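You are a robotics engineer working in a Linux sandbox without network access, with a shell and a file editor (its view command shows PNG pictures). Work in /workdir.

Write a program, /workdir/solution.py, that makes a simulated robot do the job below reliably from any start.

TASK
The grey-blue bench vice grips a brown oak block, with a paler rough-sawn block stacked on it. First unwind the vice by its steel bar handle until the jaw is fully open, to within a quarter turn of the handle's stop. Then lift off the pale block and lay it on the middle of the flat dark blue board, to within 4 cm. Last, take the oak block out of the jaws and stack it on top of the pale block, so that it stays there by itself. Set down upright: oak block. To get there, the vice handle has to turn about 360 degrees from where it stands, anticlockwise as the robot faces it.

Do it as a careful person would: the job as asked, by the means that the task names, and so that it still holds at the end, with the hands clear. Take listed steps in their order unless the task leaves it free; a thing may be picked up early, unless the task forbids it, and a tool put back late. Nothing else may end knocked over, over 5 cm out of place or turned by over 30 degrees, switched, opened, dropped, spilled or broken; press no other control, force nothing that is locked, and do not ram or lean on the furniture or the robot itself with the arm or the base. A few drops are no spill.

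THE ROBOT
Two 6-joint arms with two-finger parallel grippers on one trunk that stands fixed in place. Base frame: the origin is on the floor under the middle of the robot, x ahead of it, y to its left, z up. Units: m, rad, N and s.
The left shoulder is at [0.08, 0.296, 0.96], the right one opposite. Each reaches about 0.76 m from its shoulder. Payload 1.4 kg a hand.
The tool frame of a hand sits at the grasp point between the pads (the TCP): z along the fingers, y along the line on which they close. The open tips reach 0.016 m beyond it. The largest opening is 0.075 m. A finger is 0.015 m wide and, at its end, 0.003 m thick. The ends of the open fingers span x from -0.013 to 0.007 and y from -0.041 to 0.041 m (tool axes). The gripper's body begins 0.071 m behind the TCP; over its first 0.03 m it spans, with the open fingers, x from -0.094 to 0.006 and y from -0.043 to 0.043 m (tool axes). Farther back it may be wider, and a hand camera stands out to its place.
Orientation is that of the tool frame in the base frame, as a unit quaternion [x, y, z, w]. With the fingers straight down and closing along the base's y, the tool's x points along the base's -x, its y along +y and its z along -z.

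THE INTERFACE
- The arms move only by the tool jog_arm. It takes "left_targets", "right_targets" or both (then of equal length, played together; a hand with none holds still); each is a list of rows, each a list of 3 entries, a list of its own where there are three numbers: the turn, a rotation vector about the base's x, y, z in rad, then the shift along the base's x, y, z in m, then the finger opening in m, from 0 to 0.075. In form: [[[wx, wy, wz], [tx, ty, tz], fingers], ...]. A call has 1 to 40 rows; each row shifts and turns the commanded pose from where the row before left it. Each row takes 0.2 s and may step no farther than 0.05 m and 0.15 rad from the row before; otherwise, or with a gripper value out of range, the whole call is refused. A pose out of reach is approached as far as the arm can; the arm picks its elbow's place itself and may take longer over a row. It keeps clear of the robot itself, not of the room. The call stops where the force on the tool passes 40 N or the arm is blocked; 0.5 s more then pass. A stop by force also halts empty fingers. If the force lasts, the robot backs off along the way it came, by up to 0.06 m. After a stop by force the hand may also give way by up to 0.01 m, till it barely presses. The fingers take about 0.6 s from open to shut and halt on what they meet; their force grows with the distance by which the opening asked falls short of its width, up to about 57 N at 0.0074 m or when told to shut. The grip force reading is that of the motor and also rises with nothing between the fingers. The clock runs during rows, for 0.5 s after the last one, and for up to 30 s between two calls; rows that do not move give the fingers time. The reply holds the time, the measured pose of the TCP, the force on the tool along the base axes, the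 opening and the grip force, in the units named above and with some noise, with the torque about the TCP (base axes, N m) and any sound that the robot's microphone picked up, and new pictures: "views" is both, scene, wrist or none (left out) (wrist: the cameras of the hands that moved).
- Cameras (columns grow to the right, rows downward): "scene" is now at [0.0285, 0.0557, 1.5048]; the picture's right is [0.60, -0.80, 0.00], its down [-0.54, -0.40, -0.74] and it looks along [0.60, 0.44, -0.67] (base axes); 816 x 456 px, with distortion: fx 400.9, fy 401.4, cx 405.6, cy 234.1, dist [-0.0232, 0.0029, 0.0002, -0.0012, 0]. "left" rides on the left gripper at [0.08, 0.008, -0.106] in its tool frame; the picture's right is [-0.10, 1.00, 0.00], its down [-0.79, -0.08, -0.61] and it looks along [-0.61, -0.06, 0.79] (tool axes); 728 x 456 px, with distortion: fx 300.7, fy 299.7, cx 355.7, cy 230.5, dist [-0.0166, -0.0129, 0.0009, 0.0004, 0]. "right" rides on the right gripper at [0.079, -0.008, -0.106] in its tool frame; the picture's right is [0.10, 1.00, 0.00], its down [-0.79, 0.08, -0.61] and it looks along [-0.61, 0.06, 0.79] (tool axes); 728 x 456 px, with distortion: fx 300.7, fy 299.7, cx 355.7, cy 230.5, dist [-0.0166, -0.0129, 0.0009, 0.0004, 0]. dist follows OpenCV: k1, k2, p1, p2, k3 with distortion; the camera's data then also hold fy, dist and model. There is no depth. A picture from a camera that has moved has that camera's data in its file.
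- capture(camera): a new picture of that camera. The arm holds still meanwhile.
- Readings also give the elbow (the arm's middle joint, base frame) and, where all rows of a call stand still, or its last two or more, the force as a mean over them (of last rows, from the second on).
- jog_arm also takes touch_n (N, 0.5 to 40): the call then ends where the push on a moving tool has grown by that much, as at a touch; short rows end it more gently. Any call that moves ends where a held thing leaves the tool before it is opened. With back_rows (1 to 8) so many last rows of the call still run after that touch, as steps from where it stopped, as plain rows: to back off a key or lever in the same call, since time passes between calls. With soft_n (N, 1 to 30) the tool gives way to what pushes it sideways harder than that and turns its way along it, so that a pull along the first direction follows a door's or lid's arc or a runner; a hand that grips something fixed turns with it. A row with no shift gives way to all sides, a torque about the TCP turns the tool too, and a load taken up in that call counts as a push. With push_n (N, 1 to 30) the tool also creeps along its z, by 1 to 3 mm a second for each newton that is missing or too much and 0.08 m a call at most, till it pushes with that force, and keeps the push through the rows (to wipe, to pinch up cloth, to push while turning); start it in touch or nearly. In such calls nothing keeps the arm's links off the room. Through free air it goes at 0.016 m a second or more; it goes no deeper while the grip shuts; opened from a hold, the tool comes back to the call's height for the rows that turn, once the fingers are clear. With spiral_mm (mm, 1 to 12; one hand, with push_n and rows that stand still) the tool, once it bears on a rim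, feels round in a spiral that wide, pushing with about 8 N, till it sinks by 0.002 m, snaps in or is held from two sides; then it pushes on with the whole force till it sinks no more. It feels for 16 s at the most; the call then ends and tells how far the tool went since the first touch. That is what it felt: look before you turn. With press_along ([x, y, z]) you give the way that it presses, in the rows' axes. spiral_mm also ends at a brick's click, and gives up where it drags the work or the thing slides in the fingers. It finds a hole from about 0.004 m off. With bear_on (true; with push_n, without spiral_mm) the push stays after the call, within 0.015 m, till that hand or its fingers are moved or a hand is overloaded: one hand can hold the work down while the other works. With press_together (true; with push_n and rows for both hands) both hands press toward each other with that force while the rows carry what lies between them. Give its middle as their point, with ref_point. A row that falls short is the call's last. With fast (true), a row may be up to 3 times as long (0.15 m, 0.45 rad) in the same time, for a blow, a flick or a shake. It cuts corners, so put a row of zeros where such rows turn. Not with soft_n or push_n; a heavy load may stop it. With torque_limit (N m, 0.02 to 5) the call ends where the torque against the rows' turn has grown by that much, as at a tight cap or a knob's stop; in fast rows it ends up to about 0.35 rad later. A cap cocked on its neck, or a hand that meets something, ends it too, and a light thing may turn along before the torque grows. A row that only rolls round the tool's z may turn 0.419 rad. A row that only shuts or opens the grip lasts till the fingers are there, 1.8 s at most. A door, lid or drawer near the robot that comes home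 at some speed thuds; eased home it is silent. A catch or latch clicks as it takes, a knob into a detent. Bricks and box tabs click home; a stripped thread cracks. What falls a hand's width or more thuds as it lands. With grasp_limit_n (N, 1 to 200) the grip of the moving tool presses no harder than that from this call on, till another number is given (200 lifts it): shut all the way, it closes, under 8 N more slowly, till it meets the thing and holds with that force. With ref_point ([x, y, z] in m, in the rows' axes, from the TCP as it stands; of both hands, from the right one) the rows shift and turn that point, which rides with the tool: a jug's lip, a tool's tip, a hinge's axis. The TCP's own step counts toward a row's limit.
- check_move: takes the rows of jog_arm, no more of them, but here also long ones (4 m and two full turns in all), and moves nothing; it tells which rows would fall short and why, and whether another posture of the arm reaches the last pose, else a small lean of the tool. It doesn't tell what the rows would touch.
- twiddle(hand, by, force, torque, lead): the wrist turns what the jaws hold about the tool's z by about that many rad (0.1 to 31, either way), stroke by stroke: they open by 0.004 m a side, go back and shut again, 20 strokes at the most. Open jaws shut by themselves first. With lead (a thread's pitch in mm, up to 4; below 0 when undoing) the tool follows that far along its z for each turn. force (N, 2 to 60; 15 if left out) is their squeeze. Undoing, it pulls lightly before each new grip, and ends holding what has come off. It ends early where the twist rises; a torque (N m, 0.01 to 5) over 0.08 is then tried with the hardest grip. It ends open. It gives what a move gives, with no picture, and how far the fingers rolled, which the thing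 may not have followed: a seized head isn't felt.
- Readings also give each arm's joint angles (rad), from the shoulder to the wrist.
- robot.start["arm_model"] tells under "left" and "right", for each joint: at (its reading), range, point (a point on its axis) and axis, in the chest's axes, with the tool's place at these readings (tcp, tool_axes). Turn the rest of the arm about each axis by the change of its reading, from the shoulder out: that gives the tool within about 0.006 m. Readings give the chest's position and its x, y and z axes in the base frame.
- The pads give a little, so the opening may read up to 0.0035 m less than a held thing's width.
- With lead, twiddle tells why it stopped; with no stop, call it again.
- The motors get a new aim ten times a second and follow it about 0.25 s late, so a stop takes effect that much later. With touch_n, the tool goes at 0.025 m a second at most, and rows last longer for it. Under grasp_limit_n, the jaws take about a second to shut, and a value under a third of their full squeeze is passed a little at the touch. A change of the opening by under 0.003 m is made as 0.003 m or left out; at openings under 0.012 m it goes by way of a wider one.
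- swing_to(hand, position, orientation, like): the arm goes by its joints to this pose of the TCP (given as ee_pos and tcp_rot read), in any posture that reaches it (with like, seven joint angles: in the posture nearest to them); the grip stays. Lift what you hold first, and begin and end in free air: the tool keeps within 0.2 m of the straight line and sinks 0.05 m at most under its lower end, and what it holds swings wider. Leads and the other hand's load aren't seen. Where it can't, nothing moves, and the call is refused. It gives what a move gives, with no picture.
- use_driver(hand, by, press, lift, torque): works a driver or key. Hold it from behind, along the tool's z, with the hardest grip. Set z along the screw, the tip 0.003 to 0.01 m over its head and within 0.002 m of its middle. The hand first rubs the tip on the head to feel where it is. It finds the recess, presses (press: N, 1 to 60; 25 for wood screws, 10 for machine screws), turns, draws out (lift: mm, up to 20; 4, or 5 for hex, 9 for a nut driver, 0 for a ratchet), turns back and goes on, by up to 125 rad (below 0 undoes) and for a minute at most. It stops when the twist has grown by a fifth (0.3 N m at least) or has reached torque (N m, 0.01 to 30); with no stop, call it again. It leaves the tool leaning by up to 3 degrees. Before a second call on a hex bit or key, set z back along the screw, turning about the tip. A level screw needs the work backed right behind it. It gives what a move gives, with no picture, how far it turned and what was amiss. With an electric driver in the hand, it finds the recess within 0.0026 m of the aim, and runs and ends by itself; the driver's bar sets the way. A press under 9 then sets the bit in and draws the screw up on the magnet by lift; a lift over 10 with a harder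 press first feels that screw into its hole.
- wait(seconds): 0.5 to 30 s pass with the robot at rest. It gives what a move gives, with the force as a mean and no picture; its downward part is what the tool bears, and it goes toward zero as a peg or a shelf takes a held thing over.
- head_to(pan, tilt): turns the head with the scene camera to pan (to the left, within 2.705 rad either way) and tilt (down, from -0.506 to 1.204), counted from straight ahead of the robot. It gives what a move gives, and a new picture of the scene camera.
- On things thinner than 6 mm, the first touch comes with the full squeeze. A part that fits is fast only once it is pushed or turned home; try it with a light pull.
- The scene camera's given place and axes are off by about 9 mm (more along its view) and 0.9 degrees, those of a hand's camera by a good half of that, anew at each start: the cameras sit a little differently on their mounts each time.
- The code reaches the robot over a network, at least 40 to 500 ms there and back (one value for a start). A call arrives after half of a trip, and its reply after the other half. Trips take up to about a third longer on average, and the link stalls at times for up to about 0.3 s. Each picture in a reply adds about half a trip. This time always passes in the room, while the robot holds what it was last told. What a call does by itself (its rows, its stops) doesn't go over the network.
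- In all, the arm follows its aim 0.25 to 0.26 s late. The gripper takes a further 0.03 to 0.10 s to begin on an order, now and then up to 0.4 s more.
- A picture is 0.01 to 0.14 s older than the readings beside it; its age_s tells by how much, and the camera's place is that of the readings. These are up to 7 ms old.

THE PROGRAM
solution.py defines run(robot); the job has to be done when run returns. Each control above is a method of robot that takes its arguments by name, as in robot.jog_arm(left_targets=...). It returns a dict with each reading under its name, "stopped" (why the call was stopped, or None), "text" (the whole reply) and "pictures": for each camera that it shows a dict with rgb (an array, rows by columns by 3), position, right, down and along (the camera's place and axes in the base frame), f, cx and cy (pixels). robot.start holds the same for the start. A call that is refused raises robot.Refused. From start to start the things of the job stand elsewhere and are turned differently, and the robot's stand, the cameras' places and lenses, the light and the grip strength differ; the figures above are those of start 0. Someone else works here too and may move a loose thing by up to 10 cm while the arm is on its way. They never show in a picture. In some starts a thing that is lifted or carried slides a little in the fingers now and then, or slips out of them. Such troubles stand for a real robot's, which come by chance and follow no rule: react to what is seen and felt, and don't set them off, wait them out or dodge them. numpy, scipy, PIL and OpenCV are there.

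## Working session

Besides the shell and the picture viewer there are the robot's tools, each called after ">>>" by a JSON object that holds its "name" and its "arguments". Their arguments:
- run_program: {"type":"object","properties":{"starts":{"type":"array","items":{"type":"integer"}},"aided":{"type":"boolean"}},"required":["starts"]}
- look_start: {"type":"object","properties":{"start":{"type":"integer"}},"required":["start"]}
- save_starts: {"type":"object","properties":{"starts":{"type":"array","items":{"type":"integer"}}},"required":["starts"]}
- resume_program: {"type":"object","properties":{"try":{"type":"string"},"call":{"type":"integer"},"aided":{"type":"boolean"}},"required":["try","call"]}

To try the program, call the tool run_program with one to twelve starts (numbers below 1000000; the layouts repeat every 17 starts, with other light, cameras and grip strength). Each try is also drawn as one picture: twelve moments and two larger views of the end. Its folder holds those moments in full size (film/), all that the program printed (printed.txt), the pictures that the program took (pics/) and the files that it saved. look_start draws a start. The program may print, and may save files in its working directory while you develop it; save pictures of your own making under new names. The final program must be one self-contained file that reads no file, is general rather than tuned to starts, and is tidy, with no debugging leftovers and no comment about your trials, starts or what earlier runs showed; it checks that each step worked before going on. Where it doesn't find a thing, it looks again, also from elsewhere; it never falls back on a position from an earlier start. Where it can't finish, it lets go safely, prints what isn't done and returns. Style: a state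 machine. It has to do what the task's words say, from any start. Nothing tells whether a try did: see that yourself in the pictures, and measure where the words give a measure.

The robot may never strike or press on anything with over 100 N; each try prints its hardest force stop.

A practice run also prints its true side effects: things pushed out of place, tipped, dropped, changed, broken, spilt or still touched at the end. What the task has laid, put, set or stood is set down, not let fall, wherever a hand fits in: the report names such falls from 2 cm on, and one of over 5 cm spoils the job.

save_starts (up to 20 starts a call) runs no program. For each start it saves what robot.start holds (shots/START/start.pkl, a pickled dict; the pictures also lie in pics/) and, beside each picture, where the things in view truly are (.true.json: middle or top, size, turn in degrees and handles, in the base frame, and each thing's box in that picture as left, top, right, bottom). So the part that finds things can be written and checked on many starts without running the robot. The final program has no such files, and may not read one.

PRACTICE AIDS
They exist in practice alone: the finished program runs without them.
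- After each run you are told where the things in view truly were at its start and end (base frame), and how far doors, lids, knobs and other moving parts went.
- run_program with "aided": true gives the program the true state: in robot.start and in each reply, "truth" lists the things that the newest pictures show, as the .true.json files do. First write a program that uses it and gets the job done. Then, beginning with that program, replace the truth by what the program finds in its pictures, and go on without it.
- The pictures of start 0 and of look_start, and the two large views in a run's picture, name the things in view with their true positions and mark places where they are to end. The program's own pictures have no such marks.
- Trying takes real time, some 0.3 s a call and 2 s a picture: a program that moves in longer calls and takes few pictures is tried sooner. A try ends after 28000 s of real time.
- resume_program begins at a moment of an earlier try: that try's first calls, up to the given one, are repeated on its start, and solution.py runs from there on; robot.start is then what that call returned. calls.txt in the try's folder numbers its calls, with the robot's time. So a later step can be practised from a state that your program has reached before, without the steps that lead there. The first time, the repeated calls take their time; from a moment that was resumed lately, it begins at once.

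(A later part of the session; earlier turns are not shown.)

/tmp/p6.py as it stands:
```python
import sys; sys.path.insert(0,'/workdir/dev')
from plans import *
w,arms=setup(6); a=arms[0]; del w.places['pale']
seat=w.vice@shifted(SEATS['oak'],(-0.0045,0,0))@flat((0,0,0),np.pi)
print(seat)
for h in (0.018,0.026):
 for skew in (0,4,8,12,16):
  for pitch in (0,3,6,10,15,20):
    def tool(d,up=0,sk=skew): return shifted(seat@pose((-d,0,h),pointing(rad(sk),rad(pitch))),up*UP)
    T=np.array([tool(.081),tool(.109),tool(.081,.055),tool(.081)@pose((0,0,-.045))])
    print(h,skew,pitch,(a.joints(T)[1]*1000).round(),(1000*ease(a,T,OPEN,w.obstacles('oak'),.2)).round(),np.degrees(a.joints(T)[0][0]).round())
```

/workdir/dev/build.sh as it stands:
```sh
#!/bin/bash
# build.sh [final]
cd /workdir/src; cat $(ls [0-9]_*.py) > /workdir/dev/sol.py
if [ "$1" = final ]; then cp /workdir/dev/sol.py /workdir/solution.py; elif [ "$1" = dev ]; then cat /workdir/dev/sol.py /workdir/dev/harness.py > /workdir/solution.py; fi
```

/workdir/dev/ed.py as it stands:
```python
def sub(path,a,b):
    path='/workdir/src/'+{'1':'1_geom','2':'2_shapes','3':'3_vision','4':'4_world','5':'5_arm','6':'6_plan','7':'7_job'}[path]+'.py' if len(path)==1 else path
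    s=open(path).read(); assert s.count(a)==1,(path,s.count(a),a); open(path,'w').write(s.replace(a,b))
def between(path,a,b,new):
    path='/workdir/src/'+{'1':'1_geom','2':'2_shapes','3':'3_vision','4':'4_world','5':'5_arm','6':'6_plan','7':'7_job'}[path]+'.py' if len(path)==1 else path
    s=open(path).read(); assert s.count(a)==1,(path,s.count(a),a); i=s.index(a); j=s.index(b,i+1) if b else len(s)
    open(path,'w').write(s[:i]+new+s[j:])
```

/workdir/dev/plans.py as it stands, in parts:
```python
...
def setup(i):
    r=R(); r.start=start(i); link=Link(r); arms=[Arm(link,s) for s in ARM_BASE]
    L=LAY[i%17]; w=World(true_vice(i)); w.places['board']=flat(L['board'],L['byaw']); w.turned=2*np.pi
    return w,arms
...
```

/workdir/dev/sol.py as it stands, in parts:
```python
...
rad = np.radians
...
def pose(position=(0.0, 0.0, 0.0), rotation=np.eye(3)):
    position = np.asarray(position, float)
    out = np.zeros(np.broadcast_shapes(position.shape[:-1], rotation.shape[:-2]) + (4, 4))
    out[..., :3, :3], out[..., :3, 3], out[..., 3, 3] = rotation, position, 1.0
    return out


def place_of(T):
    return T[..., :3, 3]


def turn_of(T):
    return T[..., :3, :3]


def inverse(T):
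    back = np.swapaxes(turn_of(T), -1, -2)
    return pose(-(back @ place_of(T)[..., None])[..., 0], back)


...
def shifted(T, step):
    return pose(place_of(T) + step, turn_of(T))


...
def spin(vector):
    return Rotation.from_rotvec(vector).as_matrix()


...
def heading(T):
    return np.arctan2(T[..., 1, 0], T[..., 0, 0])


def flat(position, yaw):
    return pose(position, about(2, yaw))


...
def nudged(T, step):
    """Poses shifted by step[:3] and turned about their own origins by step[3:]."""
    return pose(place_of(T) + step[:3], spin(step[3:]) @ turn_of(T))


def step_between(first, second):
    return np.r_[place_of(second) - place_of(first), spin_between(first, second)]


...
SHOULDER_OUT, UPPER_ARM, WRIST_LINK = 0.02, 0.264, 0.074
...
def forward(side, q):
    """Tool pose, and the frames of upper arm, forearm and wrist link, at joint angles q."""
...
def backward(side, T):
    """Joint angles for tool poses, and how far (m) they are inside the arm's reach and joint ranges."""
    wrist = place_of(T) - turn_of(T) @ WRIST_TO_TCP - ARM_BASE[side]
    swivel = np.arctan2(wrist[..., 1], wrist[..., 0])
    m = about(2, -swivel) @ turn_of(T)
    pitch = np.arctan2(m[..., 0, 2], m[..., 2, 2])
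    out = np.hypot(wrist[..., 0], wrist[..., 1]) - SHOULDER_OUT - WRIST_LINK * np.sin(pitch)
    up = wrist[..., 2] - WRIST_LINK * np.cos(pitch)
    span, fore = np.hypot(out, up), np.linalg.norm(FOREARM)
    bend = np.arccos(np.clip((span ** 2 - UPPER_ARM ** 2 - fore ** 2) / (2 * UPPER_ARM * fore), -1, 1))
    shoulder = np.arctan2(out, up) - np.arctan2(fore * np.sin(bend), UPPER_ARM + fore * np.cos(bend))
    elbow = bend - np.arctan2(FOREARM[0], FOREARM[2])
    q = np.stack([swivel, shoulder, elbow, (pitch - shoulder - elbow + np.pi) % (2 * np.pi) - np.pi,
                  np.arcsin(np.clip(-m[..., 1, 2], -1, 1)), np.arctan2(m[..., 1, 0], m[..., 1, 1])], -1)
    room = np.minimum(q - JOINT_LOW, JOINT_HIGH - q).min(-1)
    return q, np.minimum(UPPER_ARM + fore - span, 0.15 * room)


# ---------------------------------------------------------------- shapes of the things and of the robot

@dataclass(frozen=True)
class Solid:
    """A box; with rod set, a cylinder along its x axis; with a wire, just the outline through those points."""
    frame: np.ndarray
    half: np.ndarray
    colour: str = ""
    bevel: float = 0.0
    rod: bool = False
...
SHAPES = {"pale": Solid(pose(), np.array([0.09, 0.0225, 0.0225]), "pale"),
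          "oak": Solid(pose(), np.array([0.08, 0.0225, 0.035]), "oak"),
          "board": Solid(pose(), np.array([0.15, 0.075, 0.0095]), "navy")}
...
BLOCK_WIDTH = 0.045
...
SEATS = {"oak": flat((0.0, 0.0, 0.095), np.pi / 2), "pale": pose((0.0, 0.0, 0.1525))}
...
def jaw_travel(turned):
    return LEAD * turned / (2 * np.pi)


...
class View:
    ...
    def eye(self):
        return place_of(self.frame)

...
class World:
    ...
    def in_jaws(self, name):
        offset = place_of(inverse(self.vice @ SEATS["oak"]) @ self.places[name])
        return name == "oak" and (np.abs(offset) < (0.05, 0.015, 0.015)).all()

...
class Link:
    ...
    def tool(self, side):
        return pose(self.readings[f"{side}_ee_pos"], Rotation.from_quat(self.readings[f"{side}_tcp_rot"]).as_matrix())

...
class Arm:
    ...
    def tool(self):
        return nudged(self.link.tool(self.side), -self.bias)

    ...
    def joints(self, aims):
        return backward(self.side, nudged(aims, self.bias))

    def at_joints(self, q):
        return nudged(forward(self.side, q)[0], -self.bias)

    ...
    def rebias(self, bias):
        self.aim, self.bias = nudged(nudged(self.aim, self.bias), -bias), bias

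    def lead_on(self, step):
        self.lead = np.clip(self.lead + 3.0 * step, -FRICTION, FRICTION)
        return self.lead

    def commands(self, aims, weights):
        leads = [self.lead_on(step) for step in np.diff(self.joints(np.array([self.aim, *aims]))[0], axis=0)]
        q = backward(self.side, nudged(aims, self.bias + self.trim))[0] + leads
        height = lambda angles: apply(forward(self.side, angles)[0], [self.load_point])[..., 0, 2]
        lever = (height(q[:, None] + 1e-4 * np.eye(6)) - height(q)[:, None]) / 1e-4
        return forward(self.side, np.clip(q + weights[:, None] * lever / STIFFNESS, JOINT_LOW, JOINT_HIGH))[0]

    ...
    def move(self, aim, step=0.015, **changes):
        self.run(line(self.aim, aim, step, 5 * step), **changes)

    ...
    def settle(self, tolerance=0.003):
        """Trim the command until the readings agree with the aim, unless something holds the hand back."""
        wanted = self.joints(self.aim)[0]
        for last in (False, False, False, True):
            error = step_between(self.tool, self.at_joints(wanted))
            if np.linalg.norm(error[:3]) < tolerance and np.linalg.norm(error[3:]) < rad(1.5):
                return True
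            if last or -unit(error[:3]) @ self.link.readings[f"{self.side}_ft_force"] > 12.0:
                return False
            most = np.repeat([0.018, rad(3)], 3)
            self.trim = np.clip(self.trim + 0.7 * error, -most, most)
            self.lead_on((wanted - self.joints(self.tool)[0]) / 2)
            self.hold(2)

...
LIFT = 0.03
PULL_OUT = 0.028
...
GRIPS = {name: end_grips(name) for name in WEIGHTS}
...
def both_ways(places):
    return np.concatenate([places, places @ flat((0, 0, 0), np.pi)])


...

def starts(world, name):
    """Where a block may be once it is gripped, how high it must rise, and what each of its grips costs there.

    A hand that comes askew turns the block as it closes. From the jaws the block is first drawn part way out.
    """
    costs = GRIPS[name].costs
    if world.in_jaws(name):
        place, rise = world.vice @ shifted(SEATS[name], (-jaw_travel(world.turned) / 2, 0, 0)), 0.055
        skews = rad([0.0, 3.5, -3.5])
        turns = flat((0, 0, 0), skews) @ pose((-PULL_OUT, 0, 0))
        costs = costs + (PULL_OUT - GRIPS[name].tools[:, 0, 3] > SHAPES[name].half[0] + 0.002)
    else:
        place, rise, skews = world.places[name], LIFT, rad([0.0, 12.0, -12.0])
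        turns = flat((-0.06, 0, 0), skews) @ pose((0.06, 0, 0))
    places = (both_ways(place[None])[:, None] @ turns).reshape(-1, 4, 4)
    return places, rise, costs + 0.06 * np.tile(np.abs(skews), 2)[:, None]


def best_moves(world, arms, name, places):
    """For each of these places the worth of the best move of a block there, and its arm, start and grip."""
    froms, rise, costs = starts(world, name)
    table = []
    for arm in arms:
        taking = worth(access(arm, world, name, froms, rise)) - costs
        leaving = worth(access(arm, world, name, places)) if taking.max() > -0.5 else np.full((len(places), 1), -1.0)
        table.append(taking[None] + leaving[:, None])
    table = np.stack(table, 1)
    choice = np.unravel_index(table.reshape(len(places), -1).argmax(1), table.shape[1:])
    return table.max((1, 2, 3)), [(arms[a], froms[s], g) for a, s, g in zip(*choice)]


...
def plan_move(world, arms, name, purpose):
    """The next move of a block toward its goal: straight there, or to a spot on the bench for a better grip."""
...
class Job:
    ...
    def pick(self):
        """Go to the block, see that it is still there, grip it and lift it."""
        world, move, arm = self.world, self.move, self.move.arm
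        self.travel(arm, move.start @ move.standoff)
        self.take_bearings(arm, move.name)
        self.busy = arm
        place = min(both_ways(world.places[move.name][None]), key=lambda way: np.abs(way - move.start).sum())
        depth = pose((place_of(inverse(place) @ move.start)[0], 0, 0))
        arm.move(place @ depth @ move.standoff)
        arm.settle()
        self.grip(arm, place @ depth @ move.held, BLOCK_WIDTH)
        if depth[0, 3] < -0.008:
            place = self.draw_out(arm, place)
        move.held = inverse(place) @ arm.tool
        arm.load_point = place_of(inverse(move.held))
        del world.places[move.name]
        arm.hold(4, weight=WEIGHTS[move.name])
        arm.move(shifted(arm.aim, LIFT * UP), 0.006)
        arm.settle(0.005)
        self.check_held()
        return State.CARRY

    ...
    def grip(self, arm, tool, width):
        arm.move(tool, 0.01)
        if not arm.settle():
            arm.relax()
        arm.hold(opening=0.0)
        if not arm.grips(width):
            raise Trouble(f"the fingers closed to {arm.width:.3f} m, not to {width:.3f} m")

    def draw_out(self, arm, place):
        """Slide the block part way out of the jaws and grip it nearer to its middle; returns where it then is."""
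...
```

```bash
cd /workdir; cat > /tmp/e1.py <<'E'
import sys; sys.path.insert(0,'/workdir/dev')
from ed import *
between('6','def starts(world, name):','def best_moves','''def starts(world, name):
    """Where a block may be once it is gripped, how high it must rise, and what each of its grips costs there.

    A hand that comes askew turns the block as it closes. From the jaws the block is first drawn part way out.
    """
    if world.in_jaws(name):
        place, rise = world.vice @ shifted(SEATS[name], (-jaw_travel(world.turned) / 2, 0, 0)), 0.055
        skews = rad([0.0, 3.5, -3.5])
        turns = flat((0, 0, 0), skews) @ pose((-PULL_OUT, 0, 0))
    else:
        place, rise, skews = world.places[name], LIFT, rad([0.0, 12.0, -12.0])
        turns = flat((-0.06, 0, 0), skews) @ pose((0.06, 0, 0))
    places = (both_ways(place[None])[:, None] @ turns).reshape(-1, 4, 4)
    along = place_of(inverse(world.places[name]) @ places[:, None] @ GRIPS[name].tools)[..., 0]
    misses = np.abs(along) > SHAPES[name].half[0] + 0.008
    return places, rise, GRIPS[name].costs + 0.06 * np.tile(np.abs(skews), 2)[:, None] + misses


''')
between('7','        place = min(both_ways(world.places[move.name][None])','        move.held = inverse(place) @ arm.tool','''        place = world.places[move.name]
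        start = shifted(move.start, place[:3, 1] * (place[:3, 1] @ place_of(place - move.start @ move.held)))
        arm.move(start @ move.standoff)
        arm.settle()
        self.grip(arm, start @ move.held, BLOCK_WIDTH)
        slack = place_of(inverse(start) @ place)[0]
        place = start @ pose((slack, 0, 0))
        if slack > 0.008:
            place = self.draw_out(arm, place)
''')
sub('1','''    return q, np.minimum(UPPER_ARM + fore - span, 0.15 * room)
''','''    return q, np.minimum(UPPER_ARM + fore - span, 0.15 * room)


def leaning(side, tools):
    """Joint angles for a stack of tool poses; where one is just out of reach, the tool leans and keeps its place."""
    nods = spin(0.01 * np.concatenate([np.eye(3), -np.eye(3)]))
    for _ in range(10):
        leans = pose(place_of(tools)[:, None], nods @ turn_of(tools)[:, None])
        best = leans[np.arange(len(tools)), backward(side, leans)[1].argmax(1)]
        tools = np.where(backward(side, tools)[1][:, None, None] < 0.002, best, tools)
    return backward(side, tools)[0]
''')
sub('5','q = backward(self.side, nudged(aims, self.bias + self.trim))[0] + leads','q = leaning(self.side, nudged(aims, self.bias + self.trim)) + leads')
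sub('5','wanted = self.joints(self.aim)[0]','wanted = leaning(self.side, nudged(self.aim, self.bias)[None])[0]')
E
python /tmp/e1.py; bash dev/build.sh dev; python /tmp/p6.py > /dev/null; cat > dev/mc_plans.py <<'E'
import sys; sys.path.insert(0,'/workdir/dev')
from plans import *
seed=int(sys.argv[1]); rnd=np.random.default_rng(seed); mode=sys.argv[2]
for i in map(int,sys.argv[3:]):
    w,arms=setup(i)
    t=rnd.normal(size=3)*.006
    for a in arms: a.rebias(np.r_[t+rnd.normal(size=3)*.004,rnd.normal(size=3)*rad(2)])
    note=''
    if mode=='board':
        an=rnd.random()*6.28; r=.05+.05*rnd.random(); w.places['board']=shifted(w.places['board'],np.array([np.cos(an),np.sin(an),0])*r); note=f"board {place_of(w.places['board'])} dist {np.linalg.norm(place_of(w.places['board'])[:2]-(.08,.296)):.3f}"
    out=[]
    for name,purpose in(('pale','lay'),('oak','stack')):
        for k in range(4):
            m=plan_move(w,arms,name,purpose)
            if m is None: out.append('NONE '+name); break
            g=m.held; sk=np.degrees((heading(m.start)-heading(w.places[name])+np.pi/2)%np.pi-np.pi/2)
            out.append(f"{name}-{m.arm.side[0]}-{m.purpose} d{-g[0,3]*1000:.0f} p{np.degrees(np.arcsin(-g[2,2])):.0f} s{sk:.0f}"); w.places[name]=m.goal
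            if m.purpose!='aside': break
        if m is None: break
    print(i,note,' | '.join(out),flush=True)
E
(python dev/mc_plans.py 1 none 6 6 6 6 6 6 3 3 4 4 15 15 > /tmp/a.txt &) ; python dev/mc_plans.py 2 board 6 6 3 4 5 7 8 9 10 12 13 15 16 1; sleep 5; cat /tmp/a.txt
```

```text
6 board [0.769 0.146 0.909] dist 0.705 pale-l-lay d72 p30 s0 | oak-l-stack d53 p5 s3
6 board [0.795 0.135 0.909] dist 0.733 pale-l-lay d72 p30 s0 | oak-l-stack d53 p-0 s0
3 board [0.752 0.426 0.909] dist 0.684 pale-r-aside d72 p5 s0 | pale-l-lay d45 p30 s0 | oak-l-stack d53 p15 s0
4 board [0.658 0.291 0.909] dist 0.578 pale-r-aside d56 p10 s0 | pale-l-lay d0 p45 s0 | oak-l-stack d53 p20 s0
5 board [0.766 0.495 0.909] dist 0.714 pale-r-aside d45 p15 s0 | pale-l-lay d56 p30 s0 | oak-l-stack d53 p20 s0
7 board [0.546 0.611 0.909] dist 0.563 pale-l-lay d0 p40 s0 | oak-l-stack d53 p45 s0
8 board [0.617 0.475 0.909] dist 0.566 pale-r-aside d56 p10 s0 | pale-l-lay d0 p45 s0 | oak-l-stack d53 p35 s0
9 board [0.586 0.596 0.909] dist 0.589 pale-l-lay d0 p45 s0 | oak-l-stack d53 p45 s0
10 board [0.793 0.449 0.909] dist 0.729 pale-r-aside d56 p15 s0 | pale-l-lay d56 p30 s0 | oak-l-stack d53 p20 s0
12 board [0.557 0.689 0.909] dist 0.618 pale-l-lay d0 p40 s0 | oak-l-stack d53 p45 s0
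13 board [0.543 0.515 0.909] dist 0.512 pale-l-lay d0 p35 s0 | oak-l-stack d53 p45 s0
15 board [0.787 0.401 0.909] dist 0.714 pale-r-aside d64 p10 s0 | pale-l-lay d56 p30 s0 | oak-l-stack d53 p20 s0
16 board [0.808 0.459 0.909] dist 0.746 pale-l-aside d45 p20 s0 | pale-l-lay d56 p30 s0 | oak-l-stack d53 p20 s0
1 board [0.599 0.571 0.909] dist 0.587 pale-r-aside d45 p20 s0 | pale-l-lay d0 p40 s0 | oak-l-stack d53 p45 s0
6  pale-l-lay d72 p30 s0 | oak-l-stack d53 p5 s3
6  pale-l-lay d72 p25 s0 | oak-l-stack d53 p-0 s0
6  pale-l-lay d72 p30 s0 | oak-l-stack d53 p5 s3
6  pale-l-lay d72 p30 s0 | oak-l-stack d53 p5 s3
6  pale-l-lay d72 p30 s0 | NONE oak
6  pale-l-lay d64 p30 s0 | oak-l-stack d53 p-0 s3
3  pale-r-aside d72 p5 s0 | pale-l-lay d0 p40 s0 | oak-l-stack d53 p20 s0
3  pale-r-aside d72 p10 s0 | pale-l-lay d0 p40 s0 | oak-l-stack d53 p20 s0
4  pale-r-aside d56 p10 s0 | pale-l-lay d45 p35 s0 | oak-l-stack d53 p20 s0
4  pale-r-aside d56 p10 s0 | pale-l-lay d45 p35 s0 | oak-l-stack d53 p20 s0
15  pale-r-aside d64 p10 s0 | pale-l-lay d45 p35 s0 | oak-l-stack d53 p20 s0
15  pale-r-aside d72 p10 s0 | pale-l-lay d45 p35 s0 | oak-l-stack d53 p20 s0
```

```bash
cd /workdir; cat > /tmp/e1.py <<'E'
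import sys; sys.path.insert(0,'/workdir/dev')
from ed import *
sub('5','return backward(self.side, nudged(aims, self.bias))\n','return backward(self.side, shifted(aims, self.bias[:3]))\n')
sub('5','return nudged(forward(self.side, q)[0], -self.bias)','return shifted(forward(self.side, q)[0], -self.bias[:3])')
sub('5','''            error = step_between(self.tool, self.at_joints(wanted))
''','''            read = self.link.tool(self.side)
            error = step_between(read, forward(self.side, wanted)[0])
''')
sub('5','self.lead_on((wanted - self.joints(self.tool)[0]) / 2)','self.lead_on((wanted - backward(self.side, read)[0]) / 2)')
E
python /tmp/e1.py; bash dev/build.sh dev; python dev/mc_plans.py 1 none 6 6 6 6 6 6 6 6
```

```text
6  pale-l-lay d72 p30 s0 | oak-l-stack d53 p5 s3
6  pale-l-lay d72 p30 s0 | oak-l-stack d53 p5 s3
6  pale-l-lay d72 p25 s0 | oak-l-stack d53 p-0 s3
6  pale-l-lay d72 p30 s0 | oak-l-stack d53 p5 s3
6  pale-l-lay d72 p30 s0 | oak-l-stack d53 p5 s3
6  pale-l-lay d72 p30 s0 | oak-l-stack d53 p-0 s0
6  pale-l-lay d72 p30 s0 | oak-l-stack d53 p5 s3
6  pale-l-lay d72 p30 s0 | oak-l-stack d53 p-0 s0
```

>>> {"name": "run_program", "arguments": {"starts": [23,21,22,25,26,27,28,29,30,33], "aided": true}}

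```text
start 23: the program ran to its end; ended at 247 s after 102 calls; force stops 1, the hardest at 40 N; side effects: none; picture: runs/009_start23/film.png
truly, at the start (base frame, m): vice handle middle [0.473, -0.02, 0.955], turned to 360.2 degrees (shut 0.0, open 2000.0); rough sawn block middle [0.62, -0.02, 1.052], turned 90.0 degrees; door blank offcut middle [0.835, 0.219, 0.909], turned 54.0 degrees; oak block middle [0.622, -0.02, 0.995], turned 90.0 degrees; vice jaw middle [0.553, -0.02, 0.975], slid to 0.009 (shut 0.0, open 0.05); shelf with loose edging middle [0.7, -0.52, 0.972], turned -90.0 degrees; hinge cup mark middle [0.803, 0.243, 0.918], slid to 0.0 (shut 0.0, open 0.012)
truly, at the end (base frame, m): vice handle middle [0.464, -0.02, 0.955], turned to 1.3 degrees (shut 0.0, open 2000.0); rough sawn block middle [0.82, 0.225, 0.941], turned 85.0 degrees; door blank offcut middle [0.835, 0.219, 0.909], turned 54.0 degrees; oak block middle [0.845, 0.225, 0.999], turned 175.0 degrees
truly, parts that move: vice handle turns from 0 (shut) to 2000 (open) degrees: 360.2 at the start, -0 to 360.2 on the way, 1.3 at the end; vice jaw slides from 0 (shut) to 50 (open) mm: 9 at the start, 0 to 9 on the way, 0 at the end; hinge cup mark slides from 0 (shut) to 12 (open) mm: 0 at the start, 0 to 0 on the way, 0 at the end; disc sander stop button slides from 0 (shut) to 3 (open) mm: -0 at the start, -0 to -0 on the way, -0 at the end; disc sander start button slides from 0 (shut) to 3 (open) mm: -0 at the start, -0 to -0 on the way, -0 at the end; extractor blast gate slides from 0 (shut) to 85 (open) mm: 0 at the start, 0 to 0 on the way, 0 at the end; sanding disc turns from 0 (shut) to 360 (open) degrees: 0 at the start, 0 to 0 on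 the way, 0 at the end
m=77
  #102 capture assess
      truth pale[0.82, 0.225, 0.941]y85t0 oak[0.845, 0.225, 0.999]y175t0 board[0.835, 0.219, 0.909]y54t0 h1.3
      fit v17 search board [0.8432 0.2028 0.9045] y52.0 t0.2 -true=[  8. -16.  -5.] moved=[ 1.  0. -0.] [-0.1  0.2  0.1] found=0.97 col=0.51 n=98 merit=0.54
      fit v17 search oak [0.8507 0.2095 0.9949] y-6.3 t0.4 -true=[  6. -16.  -4.] moved=[14.  2.  1.] [ 0.1 -0.3 -0.6] found=0.92 col=0.96 n=99 merit=0.71
      fit v17 search pale [0.8288 0.2102 0.9362] y174.5 t0.2 -true=[  9. -15.  -5.] moved=[-0.  0. -0.] [-0.2  0.1  0.4] found=0.78 col=0.62 n=74 merit=0.38
The vice is open, the pale block lies on the board and the oak block stands on it.
   -> END cpu=3.0 turned=358 slant=358 lbias=[-6. 15. 17.][-1.9 -4.7  0.5] rbias=[-6. 15. 17.][0. 0. 0.]
                                                                                                                                                                                                                                                                                                                                                                                                                                                                                                                                                                                                                                                                                                                                                                                                                                                                                                                                                                                                                                                                                                                                                                                                                                                                                                                                                                                                                                                                                                                                                             STATES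 SUR UNW UNW UNW ASS PIC CAR PLA REC ASS PIC REC ASS PIC CAR PLA ASS | troubles: ['the left arm stopped: stopped in row 2 (left hand): the forc', 'the left arm stopped: out of reach'] 2 | undone: []

start 21: the program ran to its end; ended at 300 s after 128 calls; force stops 0; side effects: none; picture: runs/009_start21/film.png
truly, at the start (base frame, m): vice handle middle [0.631, -0.104, 0.955], turned to 360.2 degrees (shut 0.0, open 2000.0); rough sawn block middle [0.736, 0.0, 1.052], turned 135.0 degrees; door blank offcut middle [0.729, 0.268, 0.909], turned 6.0 degrees; oak block middle [0.736, 0.001, 0.995], turned 135.0 degrees; disc sander start button middle [0.542, 0.502, 0.955], slid to -0.0 (shut 0.0, open 0.003); disc sander stop button middle [0.567, 0.477, 0.955], slid to -0.0 (shut 0.0, open 0.003); vice jaw middle [0.688, -0.048, 0.975], slid to 0.009 (shut 0.0, open 0.05); hinge cup mark middle [0.725, 0.308, 0.918], slid to 0.0 (shut 0.0, open 0.012)
truly, at the end (base frame, m): vice handle middle [0.625, -0.11, 0.955], turned to 1.1 degrees (shut 0.0, open 2000.0); rough sawn block middle [0.733, 0.269, 0.941], turned 90.0 degrees; door blank offcut middle [0.729, 0.268, 0.909], turned 6.0 degrees; oak block middle [0.732, 0.27, 0.999], turned 179.0 degrees; sanding disc middle [0.438, 0.65, 1.07], turned to 0.0 degrees (shut 0.0, open 360.0); extractor blast gate middle [0.63, 0.655, 1.2], slid to 0.0 (shut 0.0, open 0.085)
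truly, parts that move: vice handle turns from 0 (shut) to 2000 (open) degrees: 360.2 at the start, -0 to 360.2 on the way, 1.1 at the end; disc sander start button slides from 0 (shut) to 3 (open) mm: -0 at the start, -0 to -0 on the way, -0 at the end; disc sander stop button slides from 0 (shut) to 3 (open) mm: -0 at the start, -0 to -0 on the way, -0 at the end; vice jaw slides from 0 (shut) to 50 (open) mm: 9 at the start, -0 to 9 on the way, 0 at the end; hinge cup mark slides from 0 (shut) to 12 (open) mm: 0 at the start, 0 to 0 on the way, 0 at the end; sanding disc turns from 0 (shut) to 360 (open) degrees: 0 at the start, 0 to 0 on the way, 0 at the end; extractor blast gate slides from 0 (shut) to 85 (open) mm: 0 at the start, 0 to 0 on the way, 0 at the end
.4, -7.7] M=[0.04, -0.01, 0.05] m=77
  #128 capture assess
      truth pale[0.733, 0.269, 0.941]y90t0 oak[0.732, 0.27, 0.999]y179t0 board[0.729, 0.268, 0.909]y6t0 h1.1
      fit v25 search board [0.7487 0.2733 0.9051] y5.8 t0.8 -true=[20.  5. -4.] moved=[-1.  0.  0.] [ 0.2 -0.8  0.1] found=0.99 col=0.58 n=99 merit=0.60
      fit v25 search oak [0.7506 0.2742 0.9956] y-1.5 t1.1 -true=[19.  4. -3.] moved=[-3. -2. -0.] [ 0.7 -0.7 -0.7] found=0.93 col=0.98 n=99 merit=0.74
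      fit v25 search pale [0.7519 0.2734 0.9376] y-0.3 t0.3 -true=[19.  4. -3.] moved=[-0. -0.  0.] [ 0.3 -0.   0.1] found=0.93 col=0.58 n=73 merit=0.51
The vice is open, the pale block lies on the board and the oak block stands on it.
   -> END cpu=2.8 turned=361 slant=361 lbias=[-21.  -6.  17.][-2.6 -4.7 -1. ] rbias=[-6.  3.  5.][0.5 2.3 0.9]
                                                                                                                                                                                                                                                                                                                                                                                                                                                                                                                                                                                                                                                                                                                                                                                                                                                                                                                                                                                                                                                                                                                                                                                                                                                                                                                                                                                                                                                                                                                                                             STATES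 SUR UNW UNW UNW ASS PIC CAR PLA ASS PIC CAR PLA ASS PIC REC ASS PIC CAR PLA ASS | troubles: ['the left arm stopped: stopped in row 2 (left hand): the arm '] 1 | undone: []

start 22: the program ran to its end; ended at 260 s after 109 calls; force stops 0; side effects: none; picture: runs/009_start22/film.png
truly, at the start (base frame, m): vice handle middle [0.49, 0.037, 0.955], turned to 360.2 degrees (shut 0.0, open 2000.0); rough sawn block middle [0.594, 0.142, 1.052], turned 135.0 degrees; door blank offcut middle [0.701, 0.49, 0.909], turned 149.0 degrees; oak block middle [0.595, 0.142, 0.995], turned 135.0 degrees; vice jaw middle [0.546, 0.094, 0.975], slid to 0.009 (shut 0.0, open 0.05); disc sander stop button middle [0.426, 0.618, 0.955], slid to -0.0 (shut 0.0, open 0.003); disc sander start button middle [0.4, 0.643, 0.955], slid to -0.0 (shut 0.0, open 0.003); hinge cup mark middle [0.68, 0.456, 0.918], slid to 0.0 (shut 0.0, open 0.012)
truly, at the end (base frame, m): vice handle middle [0.484, 0.031, 0.955], turned to 1.0 degrees (shut 0.0, open 2000.0); rough sawn block middle [0.705, 0.496, 0.941], turned 110.0 degrees; door blank offcut middle [0.701, 0.49, 0.909], turned 149.0 degrees; oak block middle [0.712, 0.497, 0.999], turned -161.0 degrees; sanding disc middle [0.296, 0.791, 1.07], turned to 0.0 degrees (shut 0.0, open 360.0); extractor blast gate middle [0.489, 0.796, 1.2], slid to 0.0 (shut 0.0, open 0.085); disc sander start button middle [0.4, 0.643, 0.955], slid to -0.0 (shut 0.0, open 0.003); disc sander stop button middle [0.426, 0.618, 0.955], slid to -0.0 (shut 0.0, open 0.003)
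truly, parts that move: vice handle turns from 0 (shut) to 2000 (open) degrees: 360.2 at the start, -0 to 360.2 on the way, 1 at the end; vice jaw slides from 0 (shut) to 50 (open) mm: 9 at the start, -0 to 9 on the way, 0 at the end; disc sander stop button slides from 0 (shut) to 3 (open) mm: -0 at the start, -0 to -0 on the way, -0 at the end; disc sander start button slides from 0 (shut) to 3 (open) mm: -0 at the start, -0 to -0 on the way, -0 at the end; hinge cup mark slides from 0 (shut) to 12 (open) mm: 0 at the start, 0 to 0 on the way, 0 at the end; sanding disc turns from 0 (shut) to 360 (open) degrees: 0 at the start, 0 to 0 on the way, 0 at the end; extractor blast gate slides from 0 (shut) to 85 (open) mm: 0 at the start, 0 to 0 on the way, 0 at the end; cover caps drawer slides from 0 (shut) to 130 (open) mm: -0 at the start, -0 to -0 on the way, -0 at the end
2617] e=[ 0. -0.  0.] [ 1.  0. -0.] w=0.0748 g=0.0 F=[1.1, 0.9, 6.0] M=[-0.18, -0.01, -0.01] m=77
  #109 capture assess
      truth pale[0.705, 0.496, 0.941]y110t0 oak[0.712, 0.497, 0.999]y-161t0 board[0.701, 0.49, 0.909]y149t0 h1.0
      fit v23 search board [0.715  0.4896 0.8945] y147.7 t0.4 -true=[ 14.  -0. -15.] moved=[ 0.  0. -0.] [-0.4  0.2 -0.1] found=0.88 col=0.57 n=110 merit=0.48
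      fit v23 search oak [0.7247 0.4952 0.9855] y18.5 t0.2 -true=[ 13.  -2. -14.] moved=[-1. -1. -0.] [ 0.3 -0.3 -0.1] found=0.88 col=0.95 n=99 merit=0.65
      fit v23 search pale [0.7183 0.4941 0.9279] y19.0 t0.2 -true=[ 13.  -2. -13.] moved=[-0.  0.  0.] [-0.1  0.2  0.1] found=0.82 col=0.56 n=73 merit=0.39
The vice is open, the pale block lies on the board and the oak block stands on it.
   -> END cpu=2.7 turned=359 slant=359 lbias=[-4. -1. 10.][-0.  -0.6 -1.5] rbias=[3. 2. 9.][-0.5  4.6  0.7]
                                                                                                                                                                                                                                                                                                                                                                                                                                                                                                                                                                                                                                                                                                                                                                                                                                                                                                                                                                                                                                                                                                                                                                                                                                                                                                                                                                                                                                                                                                                                                             STATES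 SUR UNW UNW UNW ASS PIC CAR PLA ASS PIC CAR PLA ASS PIC CAR PLA ASS | troubles: [] 0 | undone: []

start 25: the program ran to its end; ended at 289 s after 113 calls; force stops 0; side effects: none; picture: runs/009_start25/film.png
truly, at the start (base frame, m): vice handle middle [0.561, 0.037, 0.955], turned to 360.2 degrees (shut 0.0, open 2000.0); rough sawn block middle [0.665, 0.142, 1.052], turned 135.0 degrees; door blank offcut middle [0.658, 0.511, 0.909], turned 123.0 degrees; oak block middle [0.666, 0.142, 0.995], turned 135.0 degrees; hinge cup mark middle [0.624, 0.489, 0.918], slid to 0.0 (shut 0.0, open 0.012); disc sander stop button middle [0.496, 0.618, 0.955], slid to -0.0 (shut 0.0, open 0.003); vice jaw middle [0.617, 0.094, 0.975], slid to 0.009 (shut 0.0, open 0.05); disc sander start button middle [0.471, 0.643, 0.955], slid to -0.0 (shut 0.0, open 0.003)
truly, at the end (base frame, m): vice handle middle [0.554, 0.031, 0.955], turned to 2.7 degrees (shut 0.0, open 2000.0); rough sawn block middle [0.662, 0.512, 0.941], turned 113.0 degrees; door blank offcut middle [0.658, 0.511, 0.909], turned 123.0 degrees; oak block middle [0.668, 0.51, 0.999], turned -161.0 degrees; sanding disc middle [0.367, 0.791, 1.07], turned to 0.0 degrees (shut 0.0, open 360.0); disc sander start button middle [0.471, 0.643, 0.955], slid to -0.0 (shut 0.0, open 0.003); extractor blast gate middle [0.559, 0.796, 1.2], slid to 0.0 (shut 0.0, open 0.085); disc sander stop button middle [0.496, 0.618, 0.955], slid to -0.0 (shut 0.0, open 0.003)
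truly, parts that move: vice handle turns from 0 (shut) to 2000 (open) degrees: 360.2 at the start, -0 to 360.2 on the way, 2.7 at the end; hinge cup mark slides from 0 (shut) to 12 (open) mm: 0 at the start, 0 to 0 on the way, 0 at the end; disc sander stop button slides from 0 (shut) to 3 (open) mm: -0 at the start, -0 to -0 on the way, -0 at the end; vice jaw slides from 0 (shut) to 50 (open) mm: 9 at the start, 0 to 9 on the way, 0.1 at the end; disc sander start button slides from 0 (shut) to 3 (open) mm: -0 at the start, -0 to -0 on the way, -0 at the end; sanding disc turns from 0 (shut) to 360 (open) degrees: 0 at the start, 0 to 0 on the way, 0 at the end; extractor blast gate slides from 0 (shut) to 85 (open) mm: 0 at the start, 0 to 0 on the way, 0 at the end
883 1.2533] e=[ 1. -3. -2.] [-0.  1. -1.] w=0.0749 g=0.0 F=[0.6, 2.5, 5.7] M=[-0.11, -0.01, 0.0] m=77
  #113 capture assess
      truth pale[0.662, 0.512, 0.941]y113t0 oak[0.668, 0.51, 0.999]y-161t0 board[0.658, 0.511, 0.909]y123t0 h2.7
      fit v23 search board [0.6595 0.5195 0.897 ] y122.9 t0.6 -true=[  2.   9. -12.] moved=[-1. -0.  0.] [0.3 0.5 0. ] found=0.98 col=0.58 n=84 merit=0.57
      fit v23 search oak [0.6709 0.5182 0.9865] y19.0 t0.4 -true=[  3.   8. -13.] moved=[-2. -5. -0.] [ 0.4 -0.1 -2.8] found=0.90 col=0.99 n=96 merit=0.69
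      fit v23 search pale [0.6639 0.5204 0.9288] y22.8 t0.0 -true=[  2.   8. -12.] moved=[-2.  0. -0.] [0.  0.  0.4] found=0.86 col=0.57 n=58 merit=0.41
The vice is open, the pale block lies on the board and the oak block stands on it.
   -> END cpu=2.9 turned=357 slant=357 lbias=[ 4. -9. 17.][-3.2  1.6  1. ] rbias=[11.  3. 15.][-1.   1.5  0.5]
                                                                                                                                                                                                                                                                                                                                                                                                                                                                                                                                                                                                                                                                                                                                                                                                                                                                                                                                                                                                                                                                                                                                                                                                                                                                                                                                                                                                                                                                                                                                                             STATES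 SUR UNW UNW UNW ASS PIC CAR PLA ASS PIC CAR PLA ASS PIC CAR PLA ASS | troubles: [] 0 | undone: []

start 26: the program ran to its end; ended at 223 s after 86 calls; force stops 0; side effects: none; picture: runs/009_start26/film.png
truly, at the start (base frame, m): vice handle middle [0.419, 0.179, 0.955], turned to 360.2 degrees (shut 0.0, open 2000.0); rough sawn block middle [0.523, 0.283, 1.052], turned 135.0 degrees; door blank offcut middle [0.648, 0.615, 0.909], turned -64.0 degrees; oak block middle [0.524, 0.284, 0.995], turned 135.0 degrees; disc sander stop button middle [0.355, 0.759, 0.955], slid to -0.0 (shut 0.0, open 0.003); vice jaw middle [0.476, 0.235, 0.975], slid to 0.009 (shut 0.0, open 0.05); disc sander start button middle [0.33, 0.785, 0.955], slid to -0.0 (shut 0.0, open 0.003)
truly, at the end (base frame, m): vice handle middle [0.413, 0.173, 0.955], turned to 0.8 degrees (shut 0.0, open 2000.0); rough sawn block middle [0.648, 0.616, 0.941], turned 107.0 degrees; door blank offcut middle [0.648, 0.615, 0.909], turned -64.0 degrees; oak block middle [0.654, 0.62, 0.999], turned -163.0 degrees; disc sander stop button middle [0.355, 0.759, 0.955], slid to -0.0 (shut 0.0, open 0.003); disc sander start button middle [0.33, 0.785, 0.955], slid to -0.0 (shut 0.0, open 0.003); sanding disc middle [0.226, 0.933, 1.07], turned to 0.0 degrees (shut 0.0, open 360.0); extractor blast gate middle [0.418, 0.938, 1.2], slid to 0.0 (shut 0.0, open 0.085)
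truly, parts that move: vice handle turns from 0 (shut) to 2000 (open) degrees: 360.2 at the start, -0 to 360.2 on the way, 0.8 at the end; disc sander stop button slides from 0 (shut) to 3 (open) mm: -0 at the start, -0 to -0 on the way, -0 at the end; vice jaw slides from 0 (shut) to 50 (open) mm: 9 at the start, 0 to 9 on the way, 0 at the end; disc sander start button slides from 0 (shut) to 3 (open) mm: -0 at the start, -0 to -0 on the way, -0 at the end; sanding disc turns from 0 (shut) to 360 (open) degrees: 0 at the start, 0 to 0 on the way, 0 at the end; chip extractor start button slides from 0 (shut) to 3 (open) mm: -0 at the start, -0 to -0 on the way, -0 at the end; chip extractor stop button slides from 0 (shut) to 3 (open) mm: -0 at the start, -0 to -0 on the way, -0 at the end; hinge cup mark slides from 0 (shut) to 12 (open) mm: 0 at the start, 0 to 0 on the way, 0 at the end
p=[0.1855 0.5721 1.2828] e=[-0. -1. -3.] [0. 0. 0.] w=0.0747 g=0.1 F=[1.6, -0.1, -0.2] M=[0.06, -0.04, 0.07] m=77
  #86 capture assess
      truth pale[0.648, 0.616, 0.941]y107t0 oak[0.654, 0.62, 0.999]y-163t0 board[0.648, 0.615, 0.909]y-64t0 h0.8
      fit v17 search board [0.638  0.6056 0.9231] y115.8 t0.2 -true=[-10.  -9.  14.] moved=[ 0.  0. -0.] [-0.1  0.2 -0. ] found=1.00 col=0.66 n=108 merit=0.67
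      fit v17 search oak [0.6431 0.6104 1.0131] y17.3 t0.1 -true=[-11. -10.  14.] moved=[-0. -2. -0.] [ 0.1  0.2 -0.7] found=0.97 col=0.95 n=106 merit=0.80
      fit v17 search pale [0.639  0.6077 0.9556] y17.6 t0.3 -true=[-9. -8. 15.] moved=[0. 1. 0.] [-0.2  0.3  0.2] found=0.97 col=0.59 n=81 merit=0.56
The vice is open, the pale block lies on the board and the oak block stands on it.
   -> END cpu=3.0 turned=360 slant=360 lbias=[ 18.   8. -14.][ 1.2 -2.1 -3.3] rbias=[ 8. 13. -1.][ 3.6  0.8 -0.8]
                                                                                                                                                                                                                                                                                                                                                                                                                                                                                                                                                                                                                                                                                                                                                                                                                                                                                                                                                                                                                                                                                                                                                                                                                                                                                                                                                                                                                                                                                                                                                             STATES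 SUR UNW UNW UNW ASS PIC CAR PLA ASS PIC CAR PLA ASS | troubles: [] 0 | undone: []

start 27: the program ran to its end; ended at 292 s after 120 calls; force stops 0; side effects: none; picture: runs/009_start27/film.png
truly, at the start (base frame, m): vice handle middle [0.561, -0.033, 0.955], turned to 360.2 degrees (shut 0.0, open 2000.0); rough sawn block middle [0.665, 0.071, 1.052], turned 135.0 degrees; door blank offcut middle [0.73, 0.411, 0.909], turned 13.0 degrees; oak block middle [0.666, 0.072, 0.995], turned 135.0 degrees; disc sander stop button middle [0.496, 0.547, 0.955], slid to -0.0 (shut 0.0, open 0.003); disc sander start button middle [0.471, 0.573, 0.955], slid to -0.0 (shut 0.0, open 0.003); vice jaw middle [0.617, 0.023, 0.975], slid to 0.009 (shut 0.0, open 0.05)
truly, at the end (base frame, m): vice handle middle [0.554, -0.04, 0.955], turned to 1.8 degrees (shut 0.0, open 2000.0); rough sawn block middle [0.732, 0.412, 0.941], turned 101.0 degrees; door blank offcut middle [0.73, 0.411, 0.909], turned 13.0 degrees; oak block middle [0.738, 0.412, 0.999], turned -169.0 degrees; sanding disc middle [0.367, 0.721, 1.07], turned to 0.0 degrees (shut 0.0, open 360.0); extractor blast gate middle [0.559, 0.726, 1.2], slid to 0.0 (shut 0.0, open 0.085); disc sander start button middle [0.471, 0.573, 0.955], slid to -0.0 (shut 0.0, open 0.003); disc sander stop button middle [0.496, 0.547, 0.955], slid to -0.0 (shut 0.0, open 0.003)
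truly, parts that move: vice handle turns from 0 (shut) to 2000 (open) degrees: 360.2 at the start, -0 to 360.2 on the way, 1.8 at the end; disc sander stop button slides from 0 (shut) to 3 (open) mm: -0 at the start, -0 to -0 on the way, -0 at the end; disc sander start button slides from 0 (shut) to 3 (open) mm: -0 at the start, -0 to -0 on the way, -0 at the end; vice jaw slides from 0 (shut) to 50 (open) mm: 9 at the start, -0 to 9 on the way, 0 at the end; sanding disc turns from 0 (shut) to 360 (open) degrees: 0 at the start, 0 to 0 on the way, 0 at the end; extractor blast gate slides from 0 (shut) to 85 (open) mm: 0 at the start, 0 to 0 on the way, 0 at the end; hinge cup mark slides from 0 (shut) to 12 (open) mm: 0 at the start, 0 to 0 on the way, 0 at the end; cover caps drawer slides from 0 (shut) to 130 (open) mm: -0 at the start, -0 to -0 on the way, -0 at the end
w=0.0748 g=0.0 F=[0.1, 1.7, 0.1] M=[0.09, 0.0, -0.1] m=77
  #120 capture assess
      truth pale[0.732, 0.412, 0.941]y101t0 oak[0.738, 0.412, 0.999]y-169t0 board[0.73, 0.411, 0.909]y13t0 h1.8
      fit v27 search board [0.7271 0.4183 0.9051] y13.6 t0.1 -true=[-3.  7. -4.] moved=[ 0.  0. -0.] [-0.1  0.   0.1] found=0.83 col=0.64 n=100 merit=0.45
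      fit v27 search oak [0.7337 0.4195 0.9952] y11.2 t0.1 -true=[-4.  7. -4.] moved=[-1. -5. -1.] [ 0.1  0.1 -0.7] found=0.93 col=0.97 n=99 merit=0.74
      fit v27 search pale [0.7291 0.42   0.9378] y11.6 t0.1 -true=[-3.  8. -3.] moved=[ 1. -0.  0.] [ 0.1  0.1 -0.2] found=0.84 col=0.55 n=73 merit=0.40
The vice is open, the pale block lies on the board and the oak block stands on it.
   -> END cpu=2.8 turned=358 slant=358 lbias=[ 1. -8. 17.][-0.3 -6.4 -3.3] rbias=[ 3. -4.  6.][-1.  -1.2  2.5]
                                                                                                                                                                                                                                                                                                                                                                                                                                                                                                                                                                                                                                                                                                                                                                                                                                                                                                                                                                                                                                                                                                                                                                                                                                                                                                                                                                                                                                                                                                                                                             STATES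 SUR UNW UNW UNW ASS PIC CAR PLA ASS PIC REC ASS PIC CAR PLA ASS PIC CAR PLA ASS | troubles: ['the pale block is not where it was'] 1 | undone: []

start 28: the program ran to its end; ended at 304 s after 127 calls; force stops 0; side effects: none; picture: runs/009_start28/film.png
truly, at the start (base frame, m): vice handle middle [0.561, 0.037, 0.955], turned to 360.2 degrees (shut 0.0, open 2000.0); rough sawn block middle [0.665, 0.142, 1.052], turned 135.0 degrees; door blank offcut middle [0.641, 0.419, 0.909], turned -164.0 degrees; oak block middle [0.666, 0.142, 0.995], turned 135.0 degrees; hinge cup mark middle [0.652, 0.38, 0.918], slid to 0.0 (shut 0.0, open 0.012); disc sander stop button middle [0.496, 0.618, 0.955], slid to -0.0 (shut 0.0, open 0.003); vice jaw middle [0.617, 0.094, 0.975], slid to 0.009 (shut 0.0, open 0.05); disc sander start button middle [0.471, 0.643, 0.955], slid to -0.0 (shut 0.0, open 0.003)
truly, at the end (base frame, m): vice handle middle [0.554, 0.031, 0.955], turned to 1.1 degrees (shut 0.0, open 2000.0); rough sawn block middle [0.645, 0.421, 0.941], turned 90.0 degrees; door blank offcut middle [0.641, 0.419, 0.909], turned -164.0 degrees; oak block middle [0.645, 0.42, 0.999], turned 180.0 degrees; sanding disc middle [0.367, 0.791, 1.07], turned to 0.0 degrees (shut 0.0, open 360.0); disc sander start button middle [0.471, 0.643, 0.955], slid to -0.0 (shut 0.0, open 0.003); extractor blast gate middle [0.559, 0.796, 1.2], slid to 0.0 (shut 0.0, open 0.085); disc sander stop button middle [0.496, 0.618, 0.955], slid to -0.0 (shut 0.0, open 0.003)
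truly, parts that move: vice handle turns from 0 (shut) to 2000 (open) degrees: 360.2 at the start, -0 to 360.2 on the way, 1.1 at the end; hinge cup mark slides from 0 (shut) to 12 (open) mm: 0 at the start, 0 to 0 on the way, 0 at the end; disc sander stop button slides from 0 (shut) to 3 (open) mm: -0 at the start, -0 to -0 on the way, -0 at the end; vice jaw slides from 0 (shut) to 50 (open) mm: 9 at the start, -0 to 9 on the way, 0 at the end; disc sander start button slides from 0 (shut) to 3 (open) mm: -0 at the start, -0 to -0 on the way, -0 at the end; sanding disc turns from 0 (shut) to 360 (open) degrees: 0 at the start, 0 to 0 on the way, 0 at the end; extractor blast gate slides from 0 (shut) to 85 (open) mm: 0 at the start, 0 to 0 on the way, 0 at the end
749 g=0.1 F=[3.3, -0.3, 3.7] M=[0.1, -0.1, 0.08] m=77
  #127 capture assess
      truth pale[0.645, 0.421, 0.941]y90t0 oak[0.645, 0.42, 0.999]y180t0 board[0.641, 0.419, 0.909]y-164t0 h1.1
      fit v27 search board [0.6415 0.4316 0.8983] y16.8 t0.2 -true=[  1.  13. -11.] moved=[-0.  0. -0.] [0.1 0.2 0.1] found=0.91 col=0.60 n=95 merit=0.51
      fit v27 search oak [0.6468 0.4333 0.9884] y0.3 t0.3 -true=[  2.  13. -11.] moved=[-1. -0.  0.] [ 0.1 -0.   0.1] found=0.88 col=0.99 n=98 merit=0.66
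      fit v27 search pale [0.6467 0.434  0.9311] y-0.0 t0.1 -true=[  2.  13. -10.] moved=[1. 0. 0.] [ 0.1 -0.1 -0.1] found=0.84 col=0.57 n=72 merit=0.41
The vice is open, the pale block lies on the board and the oak block stands on it.
   -> END cpu=2.9 turned=360 slant=360 lbias=[  1. -10.  18.][ 1.3 -4.2 -3.1] rbias=[13. -4.  1.][-2.2  2.2  0.2]
                                                                                                                                                                                                                                                                                                                                                                                                                                                                                                                                                                                                                                                                                                                                                                                                                                                                                                                                                                                                                                                                                                                                                                                                                                                                                                                                                                                                                                                                                                                                                             STATES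 SUR UNW UNW UNW ASS PIC CAR PLA ASS PIC REC ASS PIC CAR PLA ASS PIC CAR PLA ASS | troubles: ['the pale block is not where it was'] 1 | undone: []

start 29: the program ran to its end; ended at 224 s after 99 calls; force stops 0; side effects: none; picture: runs/009_start29/film.png
truly, at the start (base frame, m): vice handle middle [0.349, 0.179, 0.955], turned to 360.2 degrees (shut 0.0, open 2000.0); rough sawn block middle [0.453, 0.283, 1.052], turned 135.0 degrees; door blank offcut middle [0.58, 0.61, 0.909], turned -120.0 degrees; oak block middle [0.454, 0.284, 0.995], turned 135.0 degrees; vice jaw middle [0.405, 0.235, 0.975], slid to 0.009 (shut 0.0, open 0.05); disc sander stop button middle [0.284, 0.759, 0.955], slid to -0.0 (shut 0.0, open 0.003); disc sander start button middle [0.259, 0.785, 0.955], slid to -0.0 (shut 0.0, open 0.003); hinge cup mark middle [0.614, 0.589, 0.918], slid to 0.0 (shut 0.0, open 0.012)
truly, at the end (base frame, m): vice handle middle [0.342, 0.173, 0.955], turned to 3.7 degrees (shut 0.0, open 2000.0); rough sawn block middle [0.58, 0.611, 0.941], turned 108.0 degrees; door blank offcut middle [0.58, 0.61, 0.909], turned -120.0 degrees; oak block middle [0.577, 0.614, 0.999], turned -162.0 degrees; disc sander stop button middle [0.284, 0.759, 0.955], slid to -0.0 (shut 0.0, open 0.003); disc sander start button middle [0.259, 0.785, 0.955], slid to -0.0 (shut 0.0, open 0.003); sanding disc middle [0.155, 0.933, 1.07], turned to 0.0 degrees (shut 0.0, open 360.0)
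truly, parts that move: vice handle turns from 0 (shut) to 2000 (open) degrees: 360.2 at the start, -0 to 360.2 on the way, 3.7 at the end; vice jaw slides from 0 (shut) to 50 (open) mm: 9 at the start, 0 to 9 on the way, 0.1 at the end; disc sander stop button slides from 0 (shut) to 3 (open) mm: -0 at the start, -0 to -0 on the way, -0 at the end; disc sander start button slides from 0 (shut) to 3 (open) mm: -0 at the start, -0 to -0 on the way, -0 at the end; hinge cup mark slides from 0 (shut) to 12 (open) mm: 0 at the start, 0 to 0 on the way, 0 at the end; extractor blast gate slides from 0 (shut) to 85 (open) mm: 0 at the start, 0 to 0 on the way, 0 at the end; sanding disc turns from 0 (shut) to 360 (open) degrees: 0 at the start, 0 to 0 on the way, 0 at the end; chip extractor stop button slides from 0 (shut) to 3 (open) mm: -0 at the start, -0 to -0 on the way, -0 at the end
n=14 t=224.0 p=[0.1999 0.5729 1.2563] e=[-1. -2. -6.] [-1.  1. -0.] w=0.0749 g=0.1 F=[-0.9, 1.5, -2.8] M=[0.14, -0.03, -0.08] m=77
  #99 capture assess
      truth pale[0.58, 0.611, 0.941]y108t0 oak[0.577, 0.614, 0.999]y-162t0 board[0.58, 0.61, 0.909]y-120t0 h3.7
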